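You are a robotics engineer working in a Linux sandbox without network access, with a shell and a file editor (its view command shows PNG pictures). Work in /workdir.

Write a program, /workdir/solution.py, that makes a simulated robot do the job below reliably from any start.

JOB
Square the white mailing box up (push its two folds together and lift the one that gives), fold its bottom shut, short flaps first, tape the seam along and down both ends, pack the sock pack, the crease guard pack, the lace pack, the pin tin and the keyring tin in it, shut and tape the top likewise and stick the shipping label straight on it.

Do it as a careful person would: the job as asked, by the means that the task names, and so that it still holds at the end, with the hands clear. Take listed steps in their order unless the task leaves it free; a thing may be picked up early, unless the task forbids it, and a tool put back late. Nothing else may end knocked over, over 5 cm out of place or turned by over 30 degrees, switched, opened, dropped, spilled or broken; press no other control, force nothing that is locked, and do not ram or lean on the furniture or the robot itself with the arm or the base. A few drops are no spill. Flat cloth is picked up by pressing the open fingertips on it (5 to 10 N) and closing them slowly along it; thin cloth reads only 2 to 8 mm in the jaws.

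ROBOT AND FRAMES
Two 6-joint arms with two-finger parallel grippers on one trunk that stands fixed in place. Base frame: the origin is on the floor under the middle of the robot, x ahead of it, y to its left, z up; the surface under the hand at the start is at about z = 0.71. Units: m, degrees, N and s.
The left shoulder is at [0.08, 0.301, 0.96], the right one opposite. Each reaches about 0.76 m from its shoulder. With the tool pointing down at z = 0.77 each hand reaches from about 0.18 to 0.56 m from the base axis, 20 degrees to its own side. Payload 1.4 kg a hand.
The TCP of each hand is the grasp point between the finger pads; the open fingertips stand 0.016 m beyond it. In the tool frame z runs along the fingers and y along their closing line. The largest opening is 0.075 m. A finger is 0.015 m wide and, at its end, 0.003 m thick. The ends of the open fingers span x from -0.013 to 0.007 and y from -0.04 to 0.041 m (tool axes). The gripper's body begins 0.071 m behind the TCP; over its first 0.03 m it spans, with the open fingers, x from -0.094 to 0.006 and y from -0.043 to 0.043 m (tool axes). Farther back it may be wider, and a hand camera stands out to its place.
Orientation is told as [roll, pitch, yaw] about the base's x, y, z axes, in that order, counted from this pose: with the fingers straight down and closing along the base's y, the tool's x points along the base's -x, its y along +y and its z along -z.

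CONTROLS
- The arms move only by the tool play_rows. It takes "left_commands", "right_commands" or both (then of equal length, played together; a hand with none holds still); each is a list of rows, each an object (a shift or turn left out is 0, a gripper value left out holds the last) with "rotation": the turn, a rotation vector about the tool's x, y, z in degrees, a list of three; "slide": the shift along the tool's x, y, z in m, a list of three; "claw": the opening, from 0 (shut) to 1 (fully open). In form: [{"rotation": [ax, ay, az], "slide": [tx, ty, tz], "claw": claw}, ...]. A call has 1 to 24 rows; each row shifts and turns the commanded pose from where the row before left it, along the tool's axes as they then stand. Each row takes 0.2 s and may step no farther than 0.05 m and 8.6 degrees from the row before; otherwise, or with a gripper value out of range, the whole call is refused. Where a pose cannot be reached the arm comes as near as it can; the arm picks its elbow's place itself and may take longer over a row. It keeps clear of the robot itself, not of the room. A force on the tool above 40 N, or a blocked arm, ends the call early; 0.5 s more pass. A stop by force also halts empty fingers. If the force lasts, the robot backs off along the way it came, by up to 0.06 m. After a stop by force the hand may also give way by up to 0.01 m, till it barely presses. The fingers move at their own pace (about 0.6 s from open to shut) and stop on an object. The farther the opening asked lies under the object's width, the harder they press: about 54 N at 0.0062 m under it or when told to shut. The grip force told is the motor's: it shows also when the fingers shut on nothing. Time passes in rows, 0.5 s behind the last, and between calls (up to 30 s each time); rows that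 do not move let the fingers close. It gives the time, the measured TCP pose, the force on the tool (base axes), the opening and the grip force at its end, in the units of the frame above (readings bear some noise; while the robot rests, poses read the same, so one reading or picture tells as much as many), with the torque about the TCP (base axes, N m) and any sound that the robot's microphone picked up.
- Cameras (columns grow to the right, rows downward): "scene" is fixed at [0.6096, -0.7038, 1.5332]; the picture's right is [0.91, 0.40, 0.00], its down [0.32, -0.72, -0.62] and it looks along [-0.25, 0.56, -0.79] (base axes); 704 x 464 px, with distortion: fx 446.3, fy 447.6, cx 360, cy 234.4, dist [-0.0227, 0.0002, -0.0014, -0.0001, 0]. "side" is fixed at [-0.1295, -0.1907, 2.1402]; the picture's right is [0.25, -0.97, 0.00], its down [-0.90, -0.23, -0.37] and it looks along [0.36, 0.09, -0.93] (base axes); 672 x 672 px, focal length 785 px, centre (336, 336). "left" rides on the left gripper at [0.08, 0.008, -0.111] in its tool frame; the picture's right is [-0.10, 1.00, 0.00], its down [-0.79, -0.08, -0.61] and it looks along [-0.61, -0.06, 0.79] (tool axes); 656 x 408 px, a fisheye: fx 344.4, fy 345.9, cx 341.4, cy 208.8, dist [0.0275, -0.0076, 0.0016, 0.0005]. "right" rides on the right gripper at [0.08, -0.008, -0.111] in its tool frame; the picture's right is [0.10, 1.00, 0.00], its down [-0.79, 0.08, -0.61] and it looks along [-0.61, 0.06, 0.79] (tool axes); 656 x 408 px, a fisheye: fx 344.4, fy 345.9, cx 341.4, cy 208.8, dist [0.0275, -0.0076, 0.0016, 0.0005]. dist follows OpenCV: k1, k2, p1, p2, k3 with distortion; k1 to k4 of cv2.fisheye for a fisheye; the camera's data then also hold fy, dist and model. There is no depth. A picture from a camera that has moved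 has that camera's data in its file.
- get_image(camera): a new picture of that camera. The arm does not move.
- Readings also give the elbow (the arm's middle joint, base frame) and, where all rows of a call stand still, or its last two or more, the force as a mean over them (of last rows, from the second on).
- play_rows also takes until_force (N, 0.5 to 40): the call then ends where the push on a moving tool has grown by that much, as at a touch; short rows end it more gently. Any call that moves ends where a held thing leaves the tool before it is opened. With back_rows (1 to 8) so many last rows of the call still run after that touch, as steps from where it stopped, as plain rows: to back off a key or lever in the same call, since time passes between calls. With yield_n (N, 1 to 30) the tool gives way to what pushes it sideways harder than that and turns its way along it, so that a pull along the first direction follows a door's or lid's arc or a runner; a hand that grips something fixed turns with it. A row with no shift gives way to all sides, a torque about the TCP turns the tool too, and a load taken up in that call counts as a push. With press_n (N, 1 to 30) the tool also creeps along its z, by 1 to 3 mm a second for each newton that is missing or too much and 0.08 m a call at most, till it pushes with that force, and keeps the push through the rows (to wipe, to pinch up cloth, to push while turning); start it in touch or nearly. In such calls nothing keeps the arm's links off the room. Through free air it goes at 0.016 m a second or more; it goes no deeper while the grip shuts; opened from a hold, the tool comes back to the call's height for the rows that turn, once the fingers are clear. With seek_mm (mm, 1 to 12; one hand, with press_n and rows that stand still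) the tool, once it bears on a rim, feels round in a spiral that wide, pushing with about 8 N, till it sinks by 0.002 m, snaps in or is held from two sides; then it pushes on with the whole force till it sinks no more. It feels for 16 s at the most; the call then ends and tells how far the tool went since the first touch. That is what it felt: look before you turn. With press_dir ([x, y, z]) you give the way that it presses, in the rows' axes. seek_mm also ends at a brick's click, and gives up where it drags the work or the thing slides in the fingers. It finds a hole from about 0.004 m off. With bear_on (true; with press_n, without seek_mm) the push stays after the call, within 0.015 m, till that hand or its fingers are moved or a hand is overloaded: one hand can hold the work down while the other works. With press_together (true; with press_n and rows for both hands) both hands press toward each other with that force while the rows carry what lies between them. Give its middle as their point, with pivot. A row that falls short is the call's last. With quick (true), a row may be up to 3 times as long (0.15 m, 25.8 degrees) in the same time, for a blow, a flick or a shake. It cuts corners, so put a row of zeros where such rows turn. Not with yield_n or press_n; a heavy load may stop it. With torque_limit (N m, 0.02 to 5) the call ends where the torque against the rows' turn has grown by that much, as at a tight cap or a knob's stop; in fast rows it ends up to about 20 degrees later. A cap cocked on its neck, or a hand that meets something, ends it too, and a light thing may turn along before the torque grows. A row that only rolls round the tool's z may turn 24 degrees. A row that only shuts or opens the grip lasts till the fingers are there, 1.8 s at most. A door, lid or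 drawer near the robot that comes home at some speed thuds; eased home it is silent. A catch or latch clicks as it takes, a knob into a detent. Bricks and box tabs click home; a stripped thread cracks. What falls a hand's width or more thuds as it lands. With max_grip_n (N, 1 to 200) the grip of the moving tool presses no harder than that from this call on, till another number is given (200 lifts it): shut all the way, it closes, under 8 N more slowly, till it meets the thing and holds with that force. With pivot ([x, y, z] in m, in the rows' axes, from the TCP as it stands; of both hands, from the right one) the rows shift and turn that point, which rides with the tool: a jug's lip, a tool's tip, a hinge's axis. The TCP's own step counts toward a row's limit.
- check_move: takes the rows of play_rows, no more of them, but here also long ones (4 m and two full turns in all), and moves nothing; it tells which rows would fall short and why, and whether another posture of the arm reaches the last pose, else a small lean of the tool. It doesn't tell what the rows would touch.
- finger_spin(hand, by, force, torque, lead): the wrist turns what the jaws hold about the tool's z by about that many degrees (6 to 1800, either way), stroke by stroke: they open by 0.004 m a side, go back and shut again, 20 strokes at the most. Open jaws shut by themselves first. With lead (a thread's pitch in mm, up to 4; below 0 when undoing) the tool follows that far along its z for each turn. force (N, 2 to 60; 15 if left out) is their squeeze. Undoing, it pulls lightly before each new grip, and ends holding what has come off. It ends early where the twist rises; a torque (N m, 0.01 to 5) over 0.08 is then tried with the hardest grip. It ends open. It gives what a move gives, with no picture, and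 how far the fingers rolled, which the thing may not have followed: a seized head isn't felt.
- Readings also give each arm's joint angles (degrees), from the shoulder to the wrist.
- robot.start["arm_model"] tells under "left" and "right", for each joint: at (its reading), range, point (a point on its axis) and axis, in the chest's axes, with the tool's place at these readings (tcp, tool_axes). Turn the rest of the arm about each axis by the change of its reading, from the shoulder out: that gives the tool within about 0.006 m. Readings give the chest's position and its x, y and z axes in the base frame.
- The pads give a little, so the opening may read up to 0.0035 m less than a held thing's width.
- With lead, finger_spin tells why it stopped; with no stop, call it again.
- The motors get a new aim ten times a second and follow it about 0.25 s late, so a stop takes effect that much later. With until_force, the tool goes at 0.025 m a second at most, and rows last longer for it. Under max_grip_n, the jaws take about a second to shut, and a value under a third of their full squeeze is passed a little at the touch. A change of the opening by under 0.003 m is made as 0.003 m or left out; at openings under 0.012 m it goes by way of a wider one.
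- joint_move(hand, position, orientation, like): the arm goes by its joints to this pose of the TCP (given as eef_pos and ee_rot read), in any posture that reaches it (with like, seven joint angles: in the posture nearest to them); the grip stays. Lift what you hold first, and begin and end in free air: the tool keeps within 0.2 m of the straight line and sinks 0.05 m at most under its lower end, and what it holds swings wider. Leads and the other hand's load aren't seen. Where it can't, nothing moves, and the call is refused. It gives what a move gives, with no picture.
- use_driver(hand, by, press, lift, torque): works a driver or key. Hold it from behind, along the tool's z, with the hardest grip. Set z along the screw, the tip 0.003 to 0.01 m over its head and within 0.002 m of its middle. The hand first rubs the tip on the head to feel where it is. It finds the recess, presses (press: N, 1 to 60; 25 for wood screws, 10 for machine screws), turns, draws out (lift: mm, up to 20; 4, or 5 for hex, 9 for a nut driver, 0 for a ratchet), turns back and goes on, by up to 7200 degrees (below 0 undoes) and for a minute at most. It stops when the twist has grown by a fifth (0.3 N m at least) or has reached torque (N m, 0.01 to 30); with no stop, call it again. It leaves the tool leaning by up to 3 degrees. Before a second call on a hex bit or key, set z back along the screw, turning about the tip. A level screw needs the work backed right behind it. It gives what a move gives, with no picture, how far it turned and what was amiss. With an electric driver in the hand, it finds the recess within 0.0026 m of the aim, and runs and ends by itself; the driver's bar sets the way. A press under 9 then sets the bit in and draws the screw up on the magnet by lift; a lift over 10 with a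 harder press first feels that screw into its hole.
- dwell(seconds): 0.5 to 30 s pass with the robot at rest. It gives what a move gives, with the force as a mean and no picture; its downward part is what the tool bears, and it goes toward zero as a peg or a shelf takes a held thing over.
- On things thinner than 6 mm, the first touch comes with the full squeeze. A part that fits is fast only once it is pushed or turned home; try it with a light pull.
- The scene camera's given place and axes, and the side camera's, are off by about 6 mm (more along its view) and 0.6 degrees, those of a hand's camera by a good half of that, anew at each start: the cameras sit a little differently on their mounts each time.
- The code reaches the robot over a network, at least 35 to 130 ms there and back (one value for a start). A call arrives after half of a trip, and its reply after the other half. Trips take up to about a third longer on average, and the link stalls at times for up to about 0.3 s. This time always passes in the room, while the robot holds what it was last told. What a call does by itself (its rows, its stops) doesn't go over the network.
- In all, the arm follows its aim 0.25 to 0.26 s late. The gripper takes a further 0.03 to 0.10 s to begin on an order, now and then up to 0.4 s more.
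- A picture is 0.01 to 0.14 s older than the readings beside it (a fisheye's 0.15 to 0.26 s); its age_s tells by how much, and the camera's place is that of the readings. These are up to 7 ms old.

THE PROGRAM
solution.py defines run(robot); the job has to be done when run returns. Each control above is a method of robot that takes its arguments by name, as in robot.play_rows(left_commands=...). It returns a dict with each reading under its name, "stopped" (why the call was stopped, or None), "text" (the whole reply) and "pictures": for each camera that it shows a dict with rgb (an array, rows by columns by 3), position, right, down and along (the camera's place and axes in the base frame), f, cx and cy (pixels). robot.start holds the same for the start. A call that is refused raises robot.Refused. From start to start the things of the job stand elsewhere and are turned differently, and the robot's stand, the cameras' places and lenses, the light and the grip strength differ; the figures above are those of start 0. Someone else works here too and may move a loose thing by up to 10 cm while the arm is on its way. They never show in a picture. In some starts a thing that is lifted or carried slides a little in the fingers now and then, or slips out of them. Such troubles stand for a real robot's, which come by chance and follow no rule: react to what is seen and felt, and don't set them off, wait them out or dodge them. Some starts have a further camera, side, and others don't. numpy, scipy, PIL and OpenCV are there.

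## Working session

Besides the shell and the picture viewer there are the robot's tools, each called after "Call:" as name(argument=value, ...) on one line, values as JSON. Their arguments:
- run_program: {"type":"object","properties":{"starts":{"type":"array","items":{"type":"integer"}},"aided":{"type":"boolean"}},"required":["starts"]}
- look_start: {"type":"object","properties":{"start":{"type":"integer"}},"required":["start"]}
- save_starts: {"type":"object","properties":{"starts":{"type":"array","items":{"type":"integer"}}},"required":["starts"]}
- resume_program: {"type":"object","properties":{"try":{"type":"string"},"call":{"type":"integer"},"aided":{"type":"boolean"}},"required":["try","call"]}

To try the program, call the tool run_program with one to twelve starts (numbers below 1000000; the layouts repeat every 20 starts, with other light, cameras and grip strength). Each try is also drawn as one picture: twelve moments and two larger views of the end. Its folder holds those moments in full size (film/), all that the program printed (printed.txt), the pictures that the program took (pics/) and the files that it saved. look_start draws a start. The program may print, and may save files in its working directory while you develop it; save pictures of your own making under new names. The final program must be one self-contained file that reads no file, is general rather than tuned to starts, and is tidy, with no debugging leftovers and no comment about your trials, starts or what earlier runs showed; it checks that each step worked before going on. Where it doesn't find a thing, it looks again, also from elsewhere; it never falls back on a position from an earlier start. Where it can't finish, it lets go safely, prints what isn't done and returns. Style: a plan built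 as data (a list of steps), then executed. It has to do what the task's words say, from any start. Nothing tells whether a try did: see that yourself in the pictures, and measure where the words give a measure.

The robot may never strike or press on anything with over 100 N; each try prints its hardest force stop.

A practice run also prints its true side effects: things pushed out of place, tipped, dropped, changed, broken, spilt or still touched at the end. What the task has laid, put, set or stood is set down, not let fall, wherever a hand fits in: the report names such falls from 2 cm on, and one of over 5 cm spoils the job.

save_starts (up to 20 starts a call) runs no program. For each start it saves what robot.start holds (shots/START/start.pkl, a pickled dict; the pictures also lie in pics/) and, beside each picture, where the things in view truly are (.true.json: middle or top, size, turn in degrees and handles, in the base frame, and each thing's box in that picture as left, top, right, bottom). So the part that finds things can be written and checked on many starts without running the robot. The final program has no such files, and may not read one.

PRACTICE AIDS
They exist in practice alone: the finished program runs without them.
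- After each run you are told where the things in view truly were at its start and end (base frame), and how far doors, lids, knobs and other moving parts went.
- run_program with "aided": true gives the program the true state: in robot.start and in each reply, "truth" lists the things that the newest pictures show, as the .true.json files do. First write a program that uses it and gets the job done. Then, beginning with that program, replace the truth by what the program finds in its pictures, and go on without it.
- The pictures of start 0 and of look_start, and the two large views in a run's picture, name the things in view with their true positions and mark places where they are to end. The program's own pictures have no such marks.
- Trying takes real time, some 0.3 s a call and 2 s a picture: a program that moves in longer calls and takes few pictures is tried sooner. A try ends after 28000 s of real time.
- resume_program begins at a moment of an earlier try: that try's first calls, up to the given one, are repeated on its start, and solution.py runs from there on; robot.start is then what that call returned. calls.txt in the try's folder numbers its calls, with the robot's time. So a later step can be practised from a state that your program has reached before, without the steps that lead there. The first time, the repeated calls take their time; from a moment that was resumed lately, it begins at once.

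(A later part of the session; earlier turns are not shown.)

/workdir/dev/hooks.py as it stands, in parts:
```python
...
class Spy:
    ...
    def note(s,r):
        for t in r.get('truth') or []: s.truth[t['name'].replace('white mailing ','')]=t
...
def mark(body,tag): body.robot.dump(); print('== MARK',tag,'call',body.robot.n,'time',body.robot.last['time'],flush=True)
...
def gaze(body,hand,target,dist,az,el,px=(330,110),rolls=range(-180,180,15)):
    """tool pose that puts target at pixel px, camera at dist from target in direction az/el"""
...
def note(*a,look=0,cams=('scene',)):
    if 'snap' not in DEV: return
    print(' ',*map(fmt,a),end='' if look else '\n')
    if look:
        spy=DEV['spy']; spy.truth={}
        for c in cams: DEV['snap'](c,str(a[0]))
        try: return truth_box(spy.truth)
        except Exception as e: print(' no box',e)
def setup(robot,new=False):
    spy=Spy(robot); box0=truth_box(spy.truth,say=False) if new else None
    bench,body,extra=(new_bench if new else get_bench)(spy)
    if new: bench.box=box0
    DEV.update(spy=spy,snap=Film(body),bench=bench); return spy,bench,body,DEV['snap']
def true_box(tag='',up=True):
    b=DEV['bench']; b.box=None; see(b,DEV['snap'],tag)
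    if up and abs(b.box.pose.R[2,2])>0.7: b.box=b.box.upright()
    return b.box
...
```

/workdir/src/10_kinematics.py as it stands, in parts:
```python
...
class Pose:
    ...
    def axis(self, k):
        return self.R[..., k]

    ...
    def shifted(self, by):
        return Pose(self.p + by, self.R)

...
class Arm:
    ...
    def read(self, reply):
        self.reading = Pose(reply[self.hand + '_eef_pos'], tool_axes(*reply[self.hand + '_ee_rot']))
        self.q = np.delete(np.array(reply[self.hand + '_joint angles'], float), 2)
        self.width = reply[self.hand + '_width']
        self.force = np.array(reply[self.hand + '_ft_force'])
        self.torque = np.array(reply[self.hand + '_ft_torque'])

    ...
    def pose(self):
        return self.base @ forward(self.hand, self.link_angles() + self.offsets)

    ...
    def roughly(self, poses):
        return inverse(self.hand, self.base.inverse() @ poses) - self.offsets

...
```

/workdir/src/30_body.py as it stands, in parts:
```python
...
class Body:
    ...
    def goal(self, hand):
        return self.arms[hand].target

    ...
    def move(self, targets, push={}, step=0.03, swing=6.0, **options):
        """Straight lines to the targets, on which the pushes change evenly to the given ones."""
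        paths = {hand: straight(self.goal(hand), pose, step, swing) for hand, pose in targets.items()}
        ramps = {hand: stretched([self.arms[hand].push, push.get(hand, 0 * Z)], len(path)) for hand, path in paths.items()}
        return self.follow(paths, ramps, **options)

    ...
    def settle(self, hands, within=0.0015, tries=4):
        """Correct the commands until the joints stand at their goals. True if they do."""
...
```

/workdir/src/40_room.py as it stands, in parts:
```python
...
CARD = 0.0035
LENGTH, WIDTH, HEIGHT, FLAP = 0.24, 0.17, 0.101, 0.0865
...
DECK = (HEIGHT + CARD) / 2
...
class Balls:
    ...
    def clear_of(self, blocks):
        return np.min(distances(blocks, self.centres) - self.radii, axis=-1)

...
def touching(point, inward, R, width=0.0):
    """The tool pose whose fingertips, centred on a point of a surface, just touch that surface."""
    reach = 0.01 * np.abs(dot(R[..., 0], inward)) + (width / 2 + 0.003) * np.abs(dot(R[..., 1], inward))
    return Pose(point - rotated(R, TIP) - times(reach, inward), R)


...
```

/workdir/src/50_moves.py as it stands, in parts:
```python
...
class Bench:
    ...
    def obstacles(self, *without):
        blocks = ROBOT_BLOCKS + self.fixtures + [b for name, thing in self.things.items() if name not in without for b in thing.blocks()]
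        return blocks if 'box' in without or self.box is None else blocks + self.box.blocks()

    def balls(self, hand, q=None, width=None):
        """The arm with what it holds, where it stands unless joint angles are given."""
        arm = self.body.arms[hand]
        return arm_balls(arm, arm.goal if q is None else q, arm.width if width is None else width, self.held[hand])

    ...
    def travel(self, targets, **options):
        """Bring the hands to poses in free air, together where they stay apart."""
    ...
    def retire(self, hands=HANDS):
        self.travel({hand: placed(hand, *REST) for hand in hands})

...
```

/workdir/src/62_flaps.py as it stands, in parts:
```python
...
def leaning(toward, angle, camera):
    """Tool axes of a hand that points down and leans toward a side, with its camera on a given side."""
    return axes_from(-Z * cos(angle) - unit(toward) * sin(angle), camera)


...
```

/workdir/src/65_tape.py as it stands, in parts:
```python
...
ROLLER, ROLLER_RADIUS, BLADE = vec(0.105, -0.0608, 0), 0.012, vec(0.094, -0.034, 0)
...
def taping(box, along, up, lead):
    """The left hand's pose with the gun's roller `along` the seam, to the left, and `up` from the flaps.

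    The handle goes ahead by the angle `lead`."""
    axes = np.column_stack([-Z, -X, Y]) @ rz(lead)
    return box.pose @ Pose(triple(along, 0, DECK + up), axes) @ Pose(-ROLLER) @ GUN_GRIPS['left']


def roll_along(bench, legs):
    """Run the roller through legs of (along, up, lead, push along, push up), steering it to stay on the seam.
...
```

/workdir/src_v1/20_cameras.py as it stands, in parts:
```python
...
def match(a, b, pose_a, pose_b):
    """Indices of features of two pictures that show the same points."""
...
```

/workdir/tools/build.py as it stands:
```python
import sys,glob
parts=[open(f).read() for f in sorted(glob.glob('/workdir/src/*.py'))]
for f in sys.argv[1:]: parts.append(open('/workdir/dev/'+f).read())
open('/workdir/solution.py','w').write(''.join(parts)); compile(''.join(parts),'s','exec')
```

View /workdir/view/a.png

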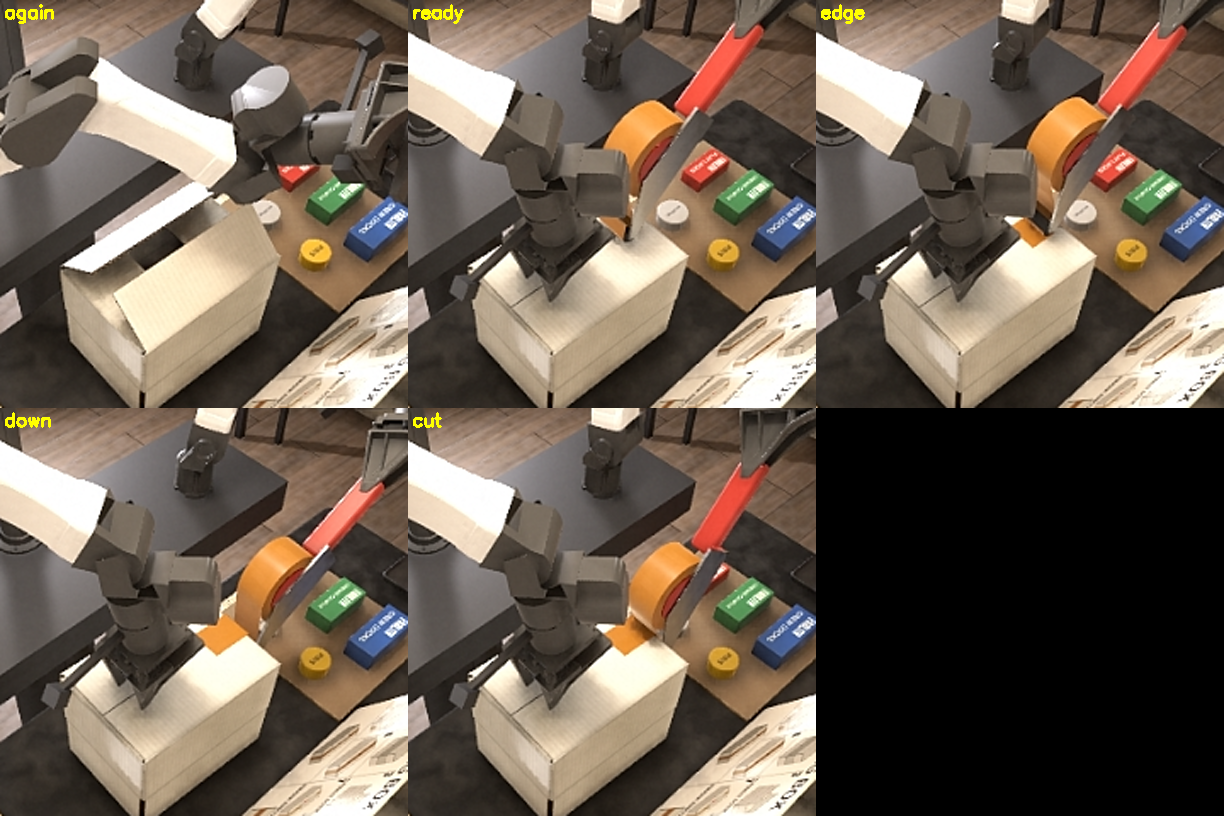

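View /workdir/view/b.png

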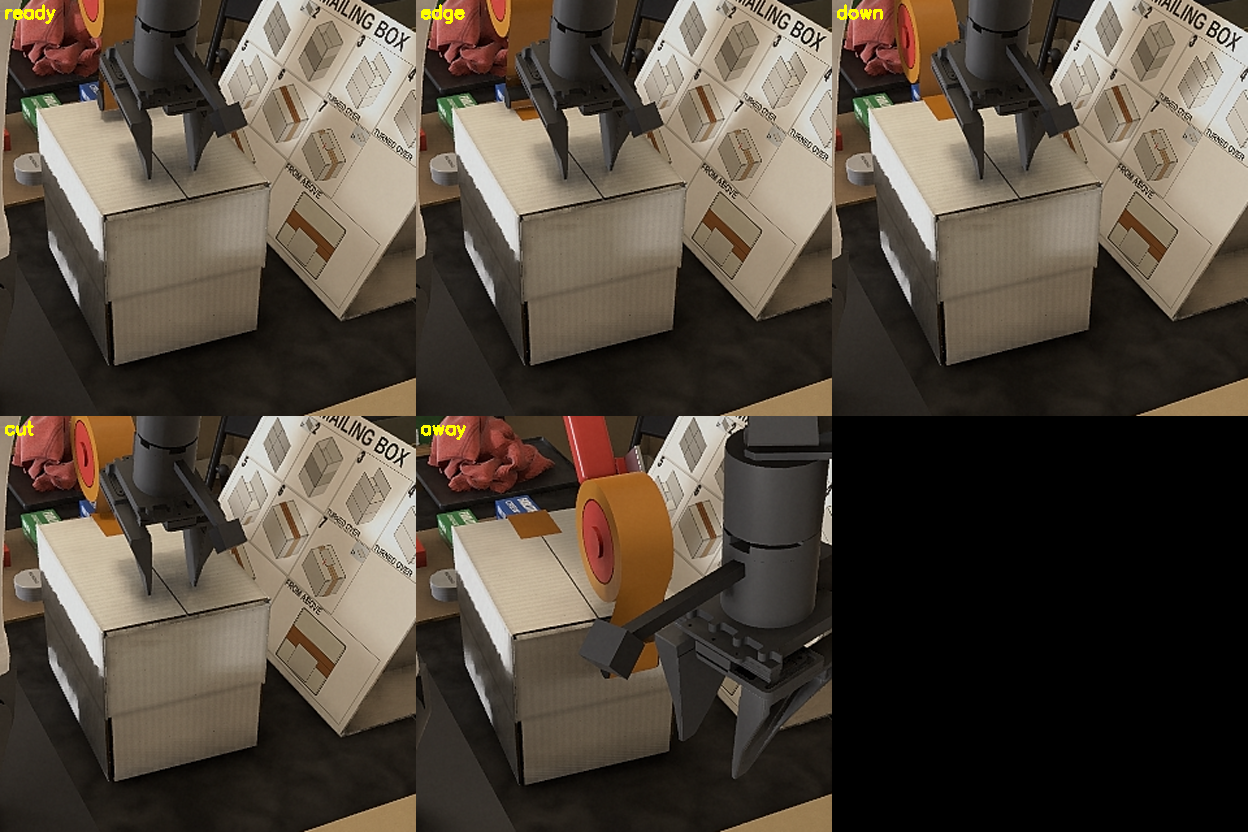

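```bash
cd /workdir; cat > tools/m <<'E'
#!/usr/bin/env python3
# marks of the latest run(s) with their true call numbers
import glob,re,sys,os
ds=sorted(glob.glob('/workdir/runs/*')); n=sys.argv[1] if len(sys.argv)>1 else os.path.basename(ds[-1])[:3]
for d in ds:
    if os.path.basename(d).startswith(n):
        C=[(int(l.split()[0]),float(l.split()[1])) for l in open(d+'/calls.txt') if l.split()[0].isdigit() and re.match(r'[\d.]+$',l.split()[1])]
        print(os.path.basename(d),*['%s=%d'%(m[1],min(C,key=lambda c:abs(c[1]-float(m[2])))[0]) for m in re.finditer(r'MARK (\S+) call \d+ time ([\d.]+)',open(d+'/printed.txt').read())])
E
chmod +x tools/m; tools/m; sed -n 195,200p runs/063_start40/calls.txt | cut -c1-150
cat > dev/x27.py <<'E'
C=('scene','left')
def run(robot):
    spy,bench,body,snap=setup(robot); box=bench.box; e=LENGTH/2+CARD; r=ROLLER_RADIUS
    roll_along(bench,[(.075,r,45,0,-.5),(.075,r,45,0,-5),(.093,r,45,0,-5),(e-.008,r,45,0,-5),(e-.008,r,45,0,-.5)])
    roll_along(bench,[(e,r+.004,47,0,0),(e+r+.005,r/2,52,0,0),(e+r+.005,-.008,57,0,0),(e+r,-.008,57,-.5,0),(e+r,-.008,57,-4,0),(e+r,-.026,57,-4,0),(e+r,-.026,57,-.5,0)])
    note('down',look=1,cams=C); mark(body,'down')
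    roll_along(bench,[(e+r+.008,-.03,55,0,0),(e+r+.008,-.062,50,0,0)]); note('span',look=1,cams=C)
    for g,t in ((.008,42),(.008,35),(.004,35),(0,35),(-.004,35)):
        roll_along(bench,[(e+r+g,-.062,t,0,0)])
        if 'snap' in body.sounds[-1]: break
    note('cut',look=1,cams=C)
    roll_along(bench,[(e+r+.03,-.062,45,0,0),(e+r+.04,-.04,50,0,0)])
    note('away',look=1,cams=C); mark(body,'away')
E
python3 tools/build.py hooks.py x27.py
```

```text
063_start40 passed=160 ready=178 down=195 away=208
195 352.6 s play_rows
196 352.7 s get_image
197 352.8 s get_image
198 354.5 s play_rows
199 356.1 s play_rows
200 357.8 s play_rows
```

Call:
resume_program(try="063_start40", call=178, aided=true)

```text
start 40: the program ran to its end; ended at 366 s after 29 calls; force stops 0; side effects: tape gun is still touched; prize carton back bottom is still touched; prize carton front bottom is still touched; picture: runs/064_start40/film.png
truly, at the start (base frame, m): white mailing box middle [0.335, 0.035, 0.712], turned -90.0 degrees; sock pack middle [0.445, 0.37, 0.735], turned -90.0 degrees; white mailing box inside top [0.29, 0.035, 0.798], turned -90.0 degrees; crease guard pack middle [0.35, 0.375, 0.733], turned -90.0 degrees; lace pack middle [0.26, 0.38, 0.729], turned -90.0 degrees; pin tin middle [0.405, 0.25, 0.729], turned -90.0 degrees; keyring tin middle [0.29, 0.255, 0.727], turned -90.0 degrees; shipping label middle [0.37, -0.512, 0.791], turned -90.0 degrees; white mailing box front bottom flap middle [0.241, 0.035, 0.712], turned to 0.0 degrees (shut 90.0, open 0.0); white mailing box left bottom flap middle [0.245, 0.07, 0.719], turned to 0.0 degrees (shut 90.0, open 0.0); white mailing box left wall middle [0.335, 0.07, 0.719],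 turned to 2.0 degrees (shut 90.0, open 0.0); white mailing box back bottom flap middle [0.241, -0.135, 0.722], turned to 0.0 degrees (shut 90.0, open 0.0); white mailing box back wall middle [0.335, -0.135, 0.722], turned to 178.0 degrees (shut 90.0, open 0.0); white mailing box right bottom flap middle [0.245, -0.17, 0.715], turned to -0.0 degrees (shut 90.0, open 0.0); white mailing box right wall middle [0.335, -0.17, 0.715], turned to 2.0 degrees (shut 90.0, open 0.0); white mailing box front top flap middle [0.429, 0.035, 0.712], turned to 0.0 degrees (shut 90.0, open 0.0)
truly, at the end (base frame, m): white mailing box middle [0.251, -0.025, 0.846], turned -93.0 degrees; sock pack middle [0.445, 0.37, 0.735], turned -90.0 degrees; white mailing box inside top [0.338, -0.03, 0.891], turned -93.0 degrees; crease guard pack middle [0.35, 0.375, 0.733], turned -90.0 degrees; lace pack middle [0.26, 0.38, 0.729], turned -90.0 degrees; pin tin middle [0.405, 0.25, 0.729], turned -90.0 degrees; keyring tin middle [0.29, 0.255, 0.727], turned -90.0 degrees; shipping label middle [0.37, -0.512, 0.791], turned -90.0 degrees; white mailing box right bottom flap middle [0.334, -0.108, 0.892], turned to 91.0 degrees (shut 90.0, open 0.0); white mailing box back bottom flap middle [0.381, -0.032, 0.897], turned to 90.3 degrees (shut 90.0, open 0.0); white mailing box right wall middle [0.331, -0.151, 0.846], turned to 89.9 degrees (shut 90.0, open 0.0); white mailing box front bottom flap middle [0.294, -0.027, 0.897], turned to 90.3 degrees (shut 90.0, open 0.0); white mailing box back wall middle [0.424, -0.034, 0.846], turned to 90.1 degrees (shut 90.0, open 0.0); white mailing box left bottom flap middle [0.342, 0.049, 0.892], turned to 91.0 degrees (shut 90.0, open 0.0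); white mailing box right top flap middle [0.331, -0.151, 0.757], turned to -0.0 degrees (shut 90.0, open 0.0); red tape gun middle [0.351, 0.218, 0.979], turned -95.0 degrees
truly, parts that move: white mailing box front bottom flap turns from 90 (shut) to 0 (open) degrees: 0 at the start, 0 to 90.3 on the way, 90.3 at the end; white mailing box left bottom flap turns from 90 (shut) to 0 (open) degrees: 0 at the start, 0 to 91.1 on the way, 91 at the end; white mailing box left wall turns from 90 (shut) to 0 (open) degrees: 2 at the start, 2 to 90 on the way, 89.9 at the end; white mailing box back bottom flap turns from 90 (shut) to 0 (open) degrees: 0 at the start, 0 to 90.3 on the way, 90.3 at the end; white mailing box back wall turns from 90 (shut) to 0 (open) degrees: 178 at the start, 90 to 178 on the way, 90.1 at the end; white mailing box right bottom flap turns from 90 (shut) to 0 (open) degrees: -0 at the start, -0 to 91 on the way, 91 at the end; white mailing box right wall turns from 90 (shut) to 0 (open) degrees: 2 at the start, 2 to 90 on the way, 89.9 at the end; white mailing box front top flap turns from 90 (shut) to 0 (open) degrees: 0 at the start, 0 to 0.9 on the way, 0.9 at the end
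== RESUMED 188
  leg 75 12 45 0 -0.5 [75. -3. 15.] rip
  leg 75 12 45 0 -5 [74. -3. 16.] None
  leg 93 12 45 0 -5 [84.  5. 15.] rip
  leg 115 12 45 0 -5 [105.   6.  15.] rip
  leg 115 12 45 0 -0.5 [109.   1.  13.] None
  leg 124 16 47 0 0 [119.   1.  13.] None
  leg 140 6 52 0 0 [141.   1.   2.] None
  leg 140 -8 57 0 0 [143.   2. -16.] None
  leg 136 -8 57 -0.5 0 [142.  -5. -17.] None
  leg 136 -8 57 -4 0 [142.  -3. -19.] rip
  leg 136 -26 57 -4 0 [141.   2. -37.] None
  leg 136 -26 57 -0.5 0 [139.   1. -34.] None
  down   box [ 0.338 -0.029  0.846] u [ 0.05  1.   -0.  ] w [-0. -0. -1.] yaw 87.0 corner 90.1 fit mm 0.8/10 B:91,91,90,90 T:0,-0,1,0
== MARK down call 202 time 350.4
  leg 144 -30 55 0 0 [142.  -4. -30.] None
  leg 144 -62 50 0 0 [142.  -5. -61.] None
  span   box [ 0.338 -0.029  0.846] u [ 0.05  1.   -0.  ] w [-0. -0. -1.] yaw 87.0 corner 90.1 fit mm 0.8/9 B:91,91,90,90 T:0,-0,0,0
  leg 144 -62 42 0 0 [143.   0. -62.] None
  leg 144 -62 35 0 0 [148.   1. -65.] None
  leg 140 -62 35 0 0 [149.  -4. -66.] None
  leg 136 -62 35 0 0 [149.  -5. -64.] None
  leg 132 -62 35 0 0 [149.  -6. -64.] None
  cut   box [ 0.338 -0.029  0.846] u [ 0.05  1.   -0.  ] w [-0. -0. -1.] yaw 87.0 corner 90.1 fit mm 0.8/8 B:91,91,90,90 T:0,-0,0,0
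  leg 166 -62 45 0 0 [167.  20. -72.] None
  leg 176 -40 50 0 0 [178.   7. -47.] None
  away   box [ 0.338 -0.029  0.846] u [ 0.05  1.   -0.  ] w [-0. -0. -1.] yaw 87.0 corner 90.1 fit mm 0.8/8 B:91,91,90,90 T:0,-0,0,0
== MARK away call 217 time 366.1
```

```bash
cd /workdir; G=0.7 tools/z 2 left 170 60 520 330 1.6
```

```text
4
```

View /workdir/view/a.png

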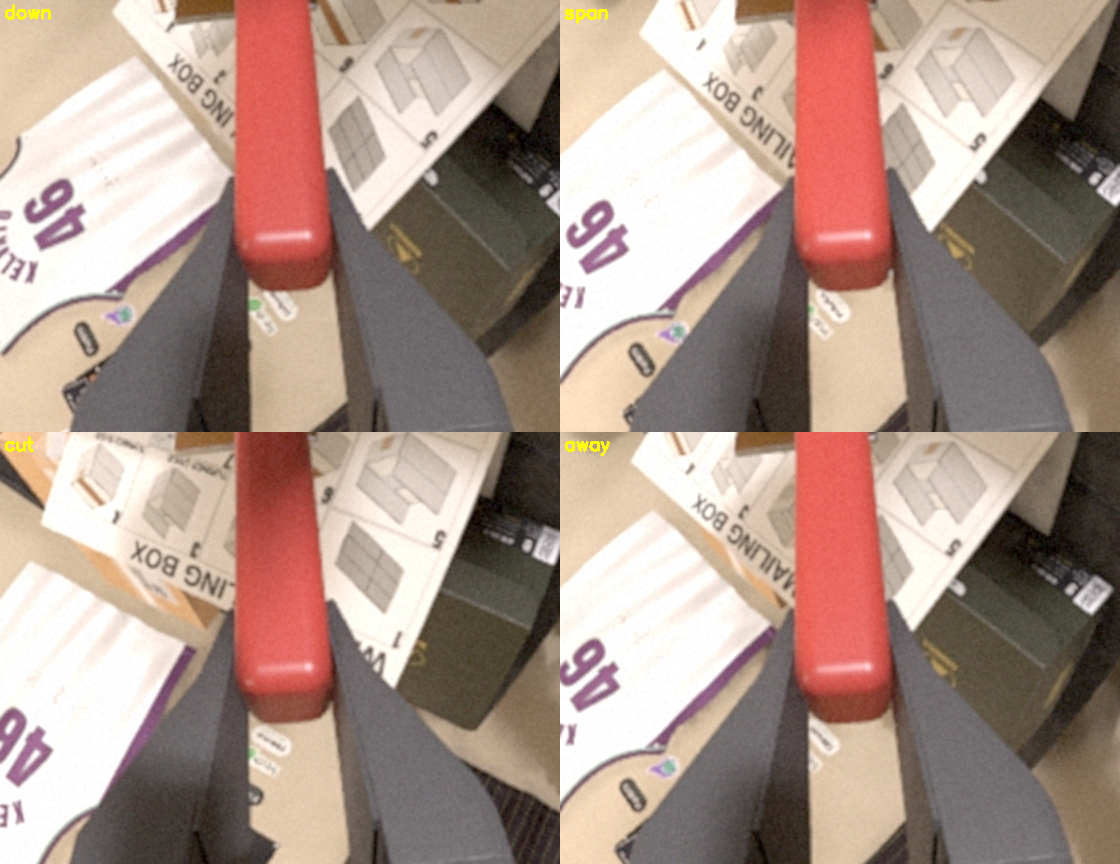

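```bash
cd /workdir; tools/m; cat > dev/x27.py <<'E'
C=('scene',)
def peek(bench,snap,tag):
    body=bench.body; box=bench.box
    body.move({'right':body.goal('right').shifted(0.04*Z)},step=0.008); bench.retire(['right'])
    m,P,ro=max((gaze(body,'left',box.pose((0.124,0,0.02)),d,az,el,px=(150,200)) for d in (.3,.36) for az in (80,100,120) for el in (25,40)),key=lambda t:min(t[0],10)+100*min(0.03,bench.balls('left',body.arms['left'].roughly(t[1])).clear_of(bench.obstacles()))*10)
    bench.travel({'left':P},rest=3); snap('left',tag)
def run(robot):
    spy,bench,body,snap=setup(robot); box=bench.box; e=LENGTH/2+CARD; r=ROLLER_RADIUS
    for leg in [(e+r,-.034,50,-2,0),(e+r,-.036,42,-2,0),(e+r,-.036,36,-2,0),(e+r,-.036,30,-2,0),(e+r,-.036,30,-4,0),(e+r,-.036,24,-4,0),(e+r,-.036,24,-0.5,0),
        (e+r+.018,-.036,45,0,0),(e+r+.018,-.05,45,0,0),(e+r+.018,-.06,45,0,0),(e+r+.018,-.06,38,0,0),(e+r+.018,-.06,32,0,0),(e+r+.012,-.06,32,0,0),(e+r+.006,-.06,32,0,0)]:
        roll_along(bench,[leg])
        if 'snap' in body.sounds[-1]: break
    note('cut',look=1,cams=C)
    roll_along(bench,[(e+r+.03,-.05,45,0,0),(e+r+.04,-.04,50,0,0)])
    peek(bench,snap,'wall'); mark(body,'away')
E
python3 tools/build.py hooks.py x27.py
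```

```text
064_start40 down=190 away=205
```

Call:
resume_program(try="064_start40", call=190, aided=true)

```text
start 40: the program ran to its end; ended at 371 s after 10 calls; force stops 0; side effects: tape gun is still touched; picture: runs/065_start40/film.png
truly, at the start (base frame, m): white mailing box middle [0.335, 0.035, 0.712], turned -90.0 degrees; sock pack middle [0.445, 0.37, 0.735], turned -90.0 degrees; white mailing box inside top [0.29, 0.035, 0.798], turned -90.0 degrees; crease guard pack middle [0.35, 0.375, 0.733], turned -90.0 degrees; lace pack middle [0.26, 0.38, 0.729], turned -90.0 degrees; pin tin middle [0.405, 0.25, 0.729], turned -90.0 degrees; keyring tin middle [0.29, 0.255, 0.727], turned -90.0 degrees; shipping label middle [0.37, -0.512, 0.791], turned -90.0 degrees; white mailing box front bottom flap middle [0.241, 0.035, 0.712], turned to 0.0 degrees (shut 90.0, open 0.0); white mailing box left bottom flap middle [0.245, 0.07, 0.719], turned to 0.0 degrees (shut 90.0, open 0.0); white mailing box left wall middle [0.335, 0.07, 0.719], turned to 2.0 degrees (shut 90.0, open 0.0); white mailing box back bottom flap middle [0.241, -0.135, 0.722], turned to 0.0 degrees (shut 90.0, open 0.0); white mailing box back wall middle [0.335, -0.135, 0.722], turned to 178.0 degrees (shut 90.0, open 0.0); white mailing box right bottom flap middle [0.245, -0.17, 0.715], turned to -0.0 degrees (shut 90.0, open 0.0); white mailing box right wall middle [0.335, -0.17, 0.715], turned to 2.0 degrees (shut 90.0, open 0.0); white mailing box front top flap middle [0.429, 0.035, 0.712], turned to 0.0 degrees (shut 90.0, open 0.0)
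truly, at the end (base frame, m): white mailing box middle [0.247, -0.027, 0.846], turned -94.0 degrees; sock pack middle [0.445, 0.37, 0.735], turned -90.0 degrees; white mailing box inside top [0.334, -0.034, 0.891], turned -94.0 degrees; crease guard pack middle [0.35, 0.375, 0.733], turned -90.0 degrees; lace pack middle [0.26, 0.38, 0.729], turned -90.0 degrees; pin tin middle [0.405, 0.25, 0.729], turned -90.0 degrees; keyring tin middle [0.29, 0.255, 0.727], turned -90.0 degrees; shipping label middle [0.37, -0.512, 0.791], turned -90.0 degrees; red tape gun middle [0.45, 0.258, 0.888], turned 30.0 degrees; white mailing box left wall middle [0.343, 0.088, 0.846], turned to 89.9 degrees (shut 90.0, open 0.0); white mailing box left bottom flap middle [0.34, 0.045, 0.892], turned to 91.0 degrees (shut 90.0, open 0.0); label feeder middle [0.396, -0.512, 0.753], turned -90.0 degrees; white mailing box back bottom flap middle [0.377, -0.037, 0.897], turned to 90.3 degrees (shut 90.0, open 0.0); tan work board middle [0.365, -0.44, 0.713], turned -90.0 degrees; white mailing box left top flap middle [0.343, 0.088, 0.757], turned to 0.0 degrees (shut 90.0, open 0.0); white mailing box front bottom flap middle [0.29, -0.031, 0.897], turned to 90.3 degrees (shut 90.0, open 0.0)
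truly, parts that move: white mailing box front bottom flap turns from 90 (shut) to 0 (open) degrees: 0 at the start, 0 to 90.3 on the way, 90.3 at the end; white mailing box left bottom flap turns from 90 (shut) to 0 (open) degrees: 0 at the start, 0 to 91 on the way, 91 at the end; white mailing box left wall turns from 90 (shut) to 0 (open) degrees: 2 at the start, 2 to 89.9 on the way, 89.9 at the end; white mailing box back bottom flap turns from 90 (shut) to 0 (open) degrees: 0 at the start, 0 to 90.3 on the way, 90.3 at the end; white mailing box back wall turns from 90 (shut) to 0 (open) degrees: 178 at the start, 90.1 to 178 on the way, 90.1 at the end; white mailing box right bottom flap turns from 90 (shut) to 0 (open) degrees: -0 at the start, -0 to 91 on the way, 91 at the end; white mailing box right wall turns from 90 (shut) to 0 (open) degrees: 2 at the start, 2 to 89.9 on the way, 89.9 at the end; white mailing box front top flap turns from 90 (shut) to 0 (open) degrees: 0 at the start, 0 to 0 on the way, 0 at the end
== RESUMED 202
  leg 136 -34 50 -2 0 [140.  -9. -37.] None
  !! 204 353.7 play_rows {'heard': 'snap'} None
  leg 136 -36 42 -2 0 [140.  -6. -39.] snap
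  cut   box [ 0.338 -0.029  0.846] u [ 0.05  1.   -0.  ] w [-0. -0. -1.] yaw 87.0 corner 90.1 fit mm 0.8/8 B:91,91,90,90 T:0,-0,0,0
  leg 166 -50 45 0 0 [165.  12. -53.] None
  leg 176 -40 50 0 0 [177.   6. -48.] None
== MARK away call 212 time 370.4
```

```bash
cd /workdir; G=0.7 tools/v 2 0.9
```

```text
2
```

View /workdir/view/a.png

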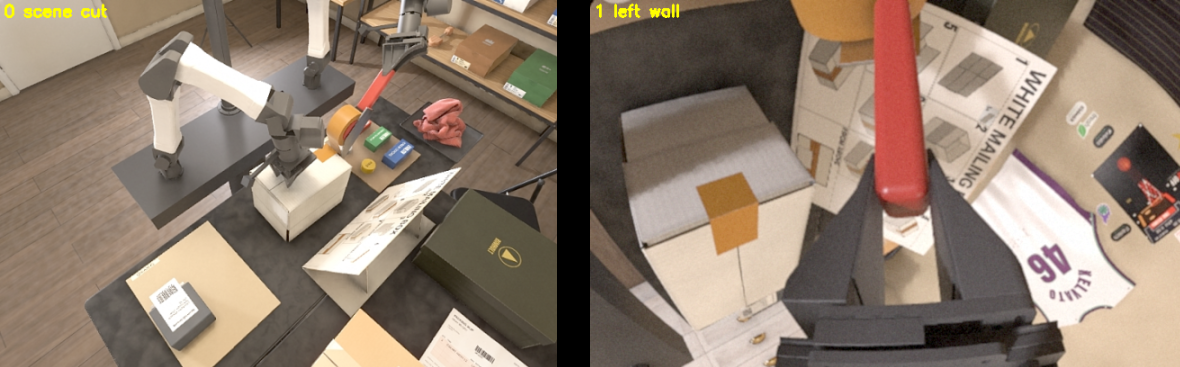

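```bash
cd /workdir
cat > dev/x27.py <<'E'
C=('scene','side')
def peek(bench,snap,tag):
    body=bench.body; box=bench.box
    m,P,ro=max((gaze(body,'left',box.pose((0.124,0,0.02)),d,az,el,px=(150,200)) for d in (.3,.36) for az in (80,100,120) for el in (25,40)),key=lambda t:min(t[0],10)+100*min(0.03,bench.balls('left',body.arms['left'].roughly(t[1])).clear_of(bench.obstacles()))*10)
    bench.travel({'left':P},rest=3); snap('left',tag)
def run(robot):
    spy,bench,body,snap=setup(robot); box=true_box('b'); e=LENGTH/2+CARD; r=ROLLER_RADIUS; u,v=box.pose.axis(0),box.pose.axis(1)
    bench.travel({'left':taping(box,-e-r-.035,-.01,42)})
    P=touching(box.pose((-.095,.068,DECK)),-Z,leaning(v-0.3*u,17,-u-0.4*v))
    bench.travel({'right':P.shifted(0.025*Z)},claw=0); body.settle(['right']); body.move({'right':P},step=0.008); body.move({'right':P},{'right':-6*Z});body.move({'right':P},{'right':-12*Z},rest=1)
    body.move({'left':taping(box,-e-r-.015,-.035,42)},step=0.015); body.settle(['left']); note('ready',look=1,cams=C); mark(body,'ready')
    roll_along(bench,[(-e-r,-.035,42,.5,0),(-e-r,-.035,42,3,0)]); note('press',look=1,cams=C)
    roll_along(bench,[(-e-r,-.02,42,3,0),(-e-r,-.006,42,3,0),(-e-r,-.006,42,.5,0)]); note('up',look=1,cams=C)
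    roll_along(bench,[(-e-r,r,42,0,0),(-e,r+.008,42,0,0),(-e+.02,r+.007,42,0,0),(-e+.02,r,42,0,-.5),(-e+.02,r,42,0,-4)]); note('top',look=1,cams=C)
    roll_along(bench,[(x,r,45,0,-4) for x in np.linspace(-e+.02,e-.008,9)[1:]]+[(e-.008,r,45,0,-.5)]); note('edge',look=1,cams=C)
    roll_along(bench,[(e,r+.004,47,0,0),(e+r+.005,r/2,52,0,0),(e+r+.005,-.008,57,0,0),(e+r,-.008,57,-.5,0),(e+r,-.008,57,-3,0),(e+r,-.026,57,-3,0),(e+r,-.046,57,-3,0)]); note('down',look=1,cams=C)
    for t in (50,43,37,32):
        roll_along(bench,[(e+r,-.048,t,-2.5,0)])
        if 'snap' in body.sounds[-1]: break
    roll_along(bench,[(e+r,-.048,t,0,0),(e+r+.03,-.05,45,0,0)]); note('cut',look=1,cams=C)
    body.move({'right':P},{'right':-6*Z}); body.move({'right':P}); body.move({'right':P.shifted(0.04*Z)},step=0.008); bench.retire(['right']); note('free',look=1,cams=C)
    peek(bench,snap,'wall'); mark(body,'away')
E
python3 tools/build.py hooks.py x27.py; tools/m
```

```text
065_start40 away=199
```

Call:
resume_program(try="065_start40", call=199, aided=true)

```text
start 40: the program ran to its end; ended at 475 s after 71 calls; force stops 0; side effects: tape gun is still touched; picture: runs/066_start40/film.png
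truly, at the start (base frame, m): white mailing box middle [0.335, 0.035, 0.712], turned -90.0 degrees; sock pack middle [0.445, 0.37, 0.735], turned -90.0 degrees; white mailing box inside top [0.29, 0.035, 0.798], turned -90.0 degrees; crease guard pack middle [0.35, 0.375, 0.733], turned -90.0 degrees; lace pack middle [0.26, 0.38, 0.729], turned -90.0 degrees; pin tin middle [0.405, 0.25, 0.729], turned -90.0 degrees; keyring tin middle [0.29, 0.255, 0.727], turned -90.0 degrees; shipping label middle [0.37, -0.512, 0.791], turned -90.0 degrees; white mailing box front bottom flap middle [0.241, 0.035, 0.712], turned to 0.0 degrees (shut 90.0, open 0.0); white mailing box left bottom flap middle [0.245, 0.07, 0.719], turned to 0.0 degrees (shut 90.0, open 0.0); white mailing box left wall middle [0.335, 0.07, 0.719], turned to 2.0 degrees (shut 90.0, open 0.0); white mailing box back bottom flap middle [0.241, -0.135, 0.722], turned to 0.0 degrees (shut 90.0, open 0.0); white mailing box back wall middle [0.335, -0.135, 0.722], turned to 178.0 degrees (shut 90.0, open 0.0); white mailing box right bottom flap middle [0.245, -0.17, 0.715], turned to -0.0 degrees (shut 90.0, open 0.0); white mailing box right wall middle [0.335, -0.17, 0.715], turned to 2.0 degrees (shut 90.0, open 0.0); white mailing box front top flap middle [0.429, 0.035, 0.712], turned to 0.0 degrees (shut 90.0, open 0.0)
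truly, at the end (base frame, m): white mailing box middle [0.248, -0.027, 0.846], turned -94.0 degrees; sock pack middle [0.445, 0.37, 0.735], turned -90.0 degrees; white mailing box inside top [0.335, -0.034, 0.891], turned -94.0 degrees; crease guard pack middle [0.35, 0.375, 0.733], turned -90.0 degrees; lace pack middle [0.26, 0.38, 0.729], turned -90.0 degrees; pin tin middle [0.405, 0.25, 0.729], turned -90.0 degrees; keyring tin middle [0.29, 0.255, 0.727], turned -90.0 degrees; shipping label middle [0.37, -0.512, 0.791], turned -90.0 degrees; red tape gun middle [0.452, 0.251, 0.891], turned 29.0 degrees; white mailing box left wall middle [0.344, 0.088, 0.846], turned to 89.9 degrees (shut 90.0, open 0.0); white mailing box left bottom flap middle [0.341, 0.045, 0.892], turned to 91.0 degrees (shut 90.0, open 0.0); label feeder middle [0.396, -0.512, 0.753], turned -90.0 degrees; white mailing box back bottom flap middle [0.378, -0.037, 0.897], turned to 90.2 degrees (shut 90.0, open 0.0); tan work board middle [0.365, -0.44, 0.713], turned -90.0 degrees; white mailing box front bottom flap middle [0.291, -0.031, 0.897], turned to 90.3 degrees (shut 90.0, open 0.0); white mailing box left top flap middle [0.344, 0.088, 0.757], turned to 0.0 degrees (shut 90.0, open 0.0)
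truly, parts that move: white mailing box front bottom flap turns from 90 (shut) to 0 (open) degrees: 0 at the start, 0 to 90.3 on the way, 90.3 at the end; white mailing box left bottom flap turns from 90 (shut) to 0 (open) degrees: 0 at the start, 0 to 91 on the way, 91 at the end; white mailing box left wall turns from 90 (shut) to 0 (open) degrees: 2 at the start, 2 to 89.9 on the way, 89.9 at the end; white mailing box back bottom flap turns from 90 (shut) to 0 (open) degrees: 0 at the start, 0 to 90.3 on the way, 90.2 at the end; white mailing box back wall turns from 90 (shut) to 0 (open) degrees: 178 at the start, 90.1 to 178 on the way, 90.1 at the end; white mailing box right bottom flap turns from 90 (shut) to 0 (open) degrees: -0 at the start, -0 to 91 on the way, 90.9 at the end; white mailing box right wall turns from 90 (shut) to 0 (open) degrees: 2 at the start, 2 to 89.9 on the way, 89.9 at the end; white mailing box front top flap turns from 90 (shut) to 0 (open) degrees: 0 at the start, 0 to 1.1 on the way, 0.5 at the end
46] u [ 0.07  1.   -0.  ] w [ 0. -0. -1.] yaw 85.8 corner 90.1 fit mm 0.9/8 B:91,91,90,90 T:0,-0,1,0
== MARK ready call 231 time 402.7
  leg -136 -35 42 0.5 0 [-143.    1.  -29.] None
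  leg -136 -35 42 3 0 [-143.    0.  -27.] None
  press   box [ 0.334 -0.034  0.846] u [ 0.07  1.   -0.  ] w [ 0. -0. -1.] yaw 85.8 corner 90.1 fit mm 0.9/8 B:91,91,90,90 T:0,-0,1,0
  leg -136 -20 42 3 0 [-138.    1.  -17.] None
  leg -136 -6 42 3 0 [-133.    2.  -10.] None
  leg -136 -6 42 0.5 0 [-134.   -2.   -7.] None
  up   box [ 0.334 -0.034  0.846] u [ 0.07  1.   -0.  ] w [ 0. -0. -1.] yaw 85.8 corner 90.1 fit mm 0.9/8 B:91,91,90,90 T:0,-0,1,0
  leg -136 12 42 0 0 [-136.   -2.   13.] None
  leg -124 20 42 0 0 [-125.    3.   15.] None
  leg -104 19 42 0 0 [-108.   -4.   22.] None
  leg -104 12 42 0 -0.5 [-106.    3.   15.] None
  leg -104 12 42 0 -4 [-106.    2.   16.] rip
  top   box [ 0.334 -0.034  0.846] u [ 0.07  1.   -0.  ] w [-0. -0. -1.] yaw 85.8 corner 90.1 fit mm 0.9/8 B:91,91,90,90 T:0,-0,1,0
  leg -76 12 45 0 -4 [-81.   4.  15.] None
  leg -49 12 45 0 -4 [-54.   2.  15.] rip
  leg -21 12 45 0 -4 [-28.   2.  16.] rip
  leg 6 12 45 0 -4 [-1.  2. 15.] rip
  leg 33 12 45 0 -4 [24. -1. 16.] rip
  leg 61 12 45 0 -4 [53.  1. 15.] rip
  leg 88 12 45 0 -4 [80. -0. 16.] rip
  leg 115 12 45 0 -4 [108.  -1.  16.] rip
  leg 115 12 45 0 -0.5 [112.  -3.  14.] None
  edge   box [ 0.334 -0.034  0.846] u [ 0.07  1.   -0.  ] w [-0. -0. -1.] yaw 85.8 corner 90.1 fit mm 0.9/8 B:91,91,90,90 T:0,-0,1,0
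  leg 124 16 47 0 0 [123.   2.  13.] None
  leg 140 6 52 0 0 [142.   1.   1.] None
  leg 140 -8 57 0 0 [143.   2. -15.] None
  leg 136 -8 57 -0.5 0 [142.  -4. -16.] None
  leg 136 -8 57 -3 0 [142.  -3. -17.] None
  leg 136 -26 57 -3 0 [141.   2. -36.] rip
  leg 136 -46 57 -3 0 [142.   1. -53.] None
  down   box [ 0.334 -0.034  0.846] u [ 0.08  1.   -0.  ] w [-0. -0. -1.] yaw 85.7 corner 90.1 fit mm 0.9/8 B:91,91,90,90 T:0,-0,1,0
  leg 136 -48 50 -2.5 0 [140.  -6. -52.] None
  leg 136 -48 43 -2.5 0 [141.  -7. -49.] None
  !! 270 451.9 play_rows {'heard': 'snap'} None
  leg 136 -48 37 -2.5 0 [143.  -4. -49.] snap
  leg 136 -48 37 0 0 [140.  -3. -45.] None
  leg 166 -50 45 0 0 [167.  16. -56.] None
  cut   box [ 0.334 -0.034  0.846] u [ 0.07  1.   -0.  ] w [-0. -0. -1.] yaw 85.9 corner 90.1 fit mm 0.9/8 B:91,91,90,90 T:0,-0,1,0
  free   box [ 0.335 -0.034  0.846] u [ 0.07  1.   -0.  ] w [-0. -0. -1.] yaw 85.7 corner 90.1 fit mm 0.5/5 B:91,91,0,0 T:0,0,0,0
== MARK away call 283 time 474.4
```

```bash
cd /workdir; G=0.8 tools/v 3 0.75 3 5 7 9 11 15 16 17 18
```

```text
19
```

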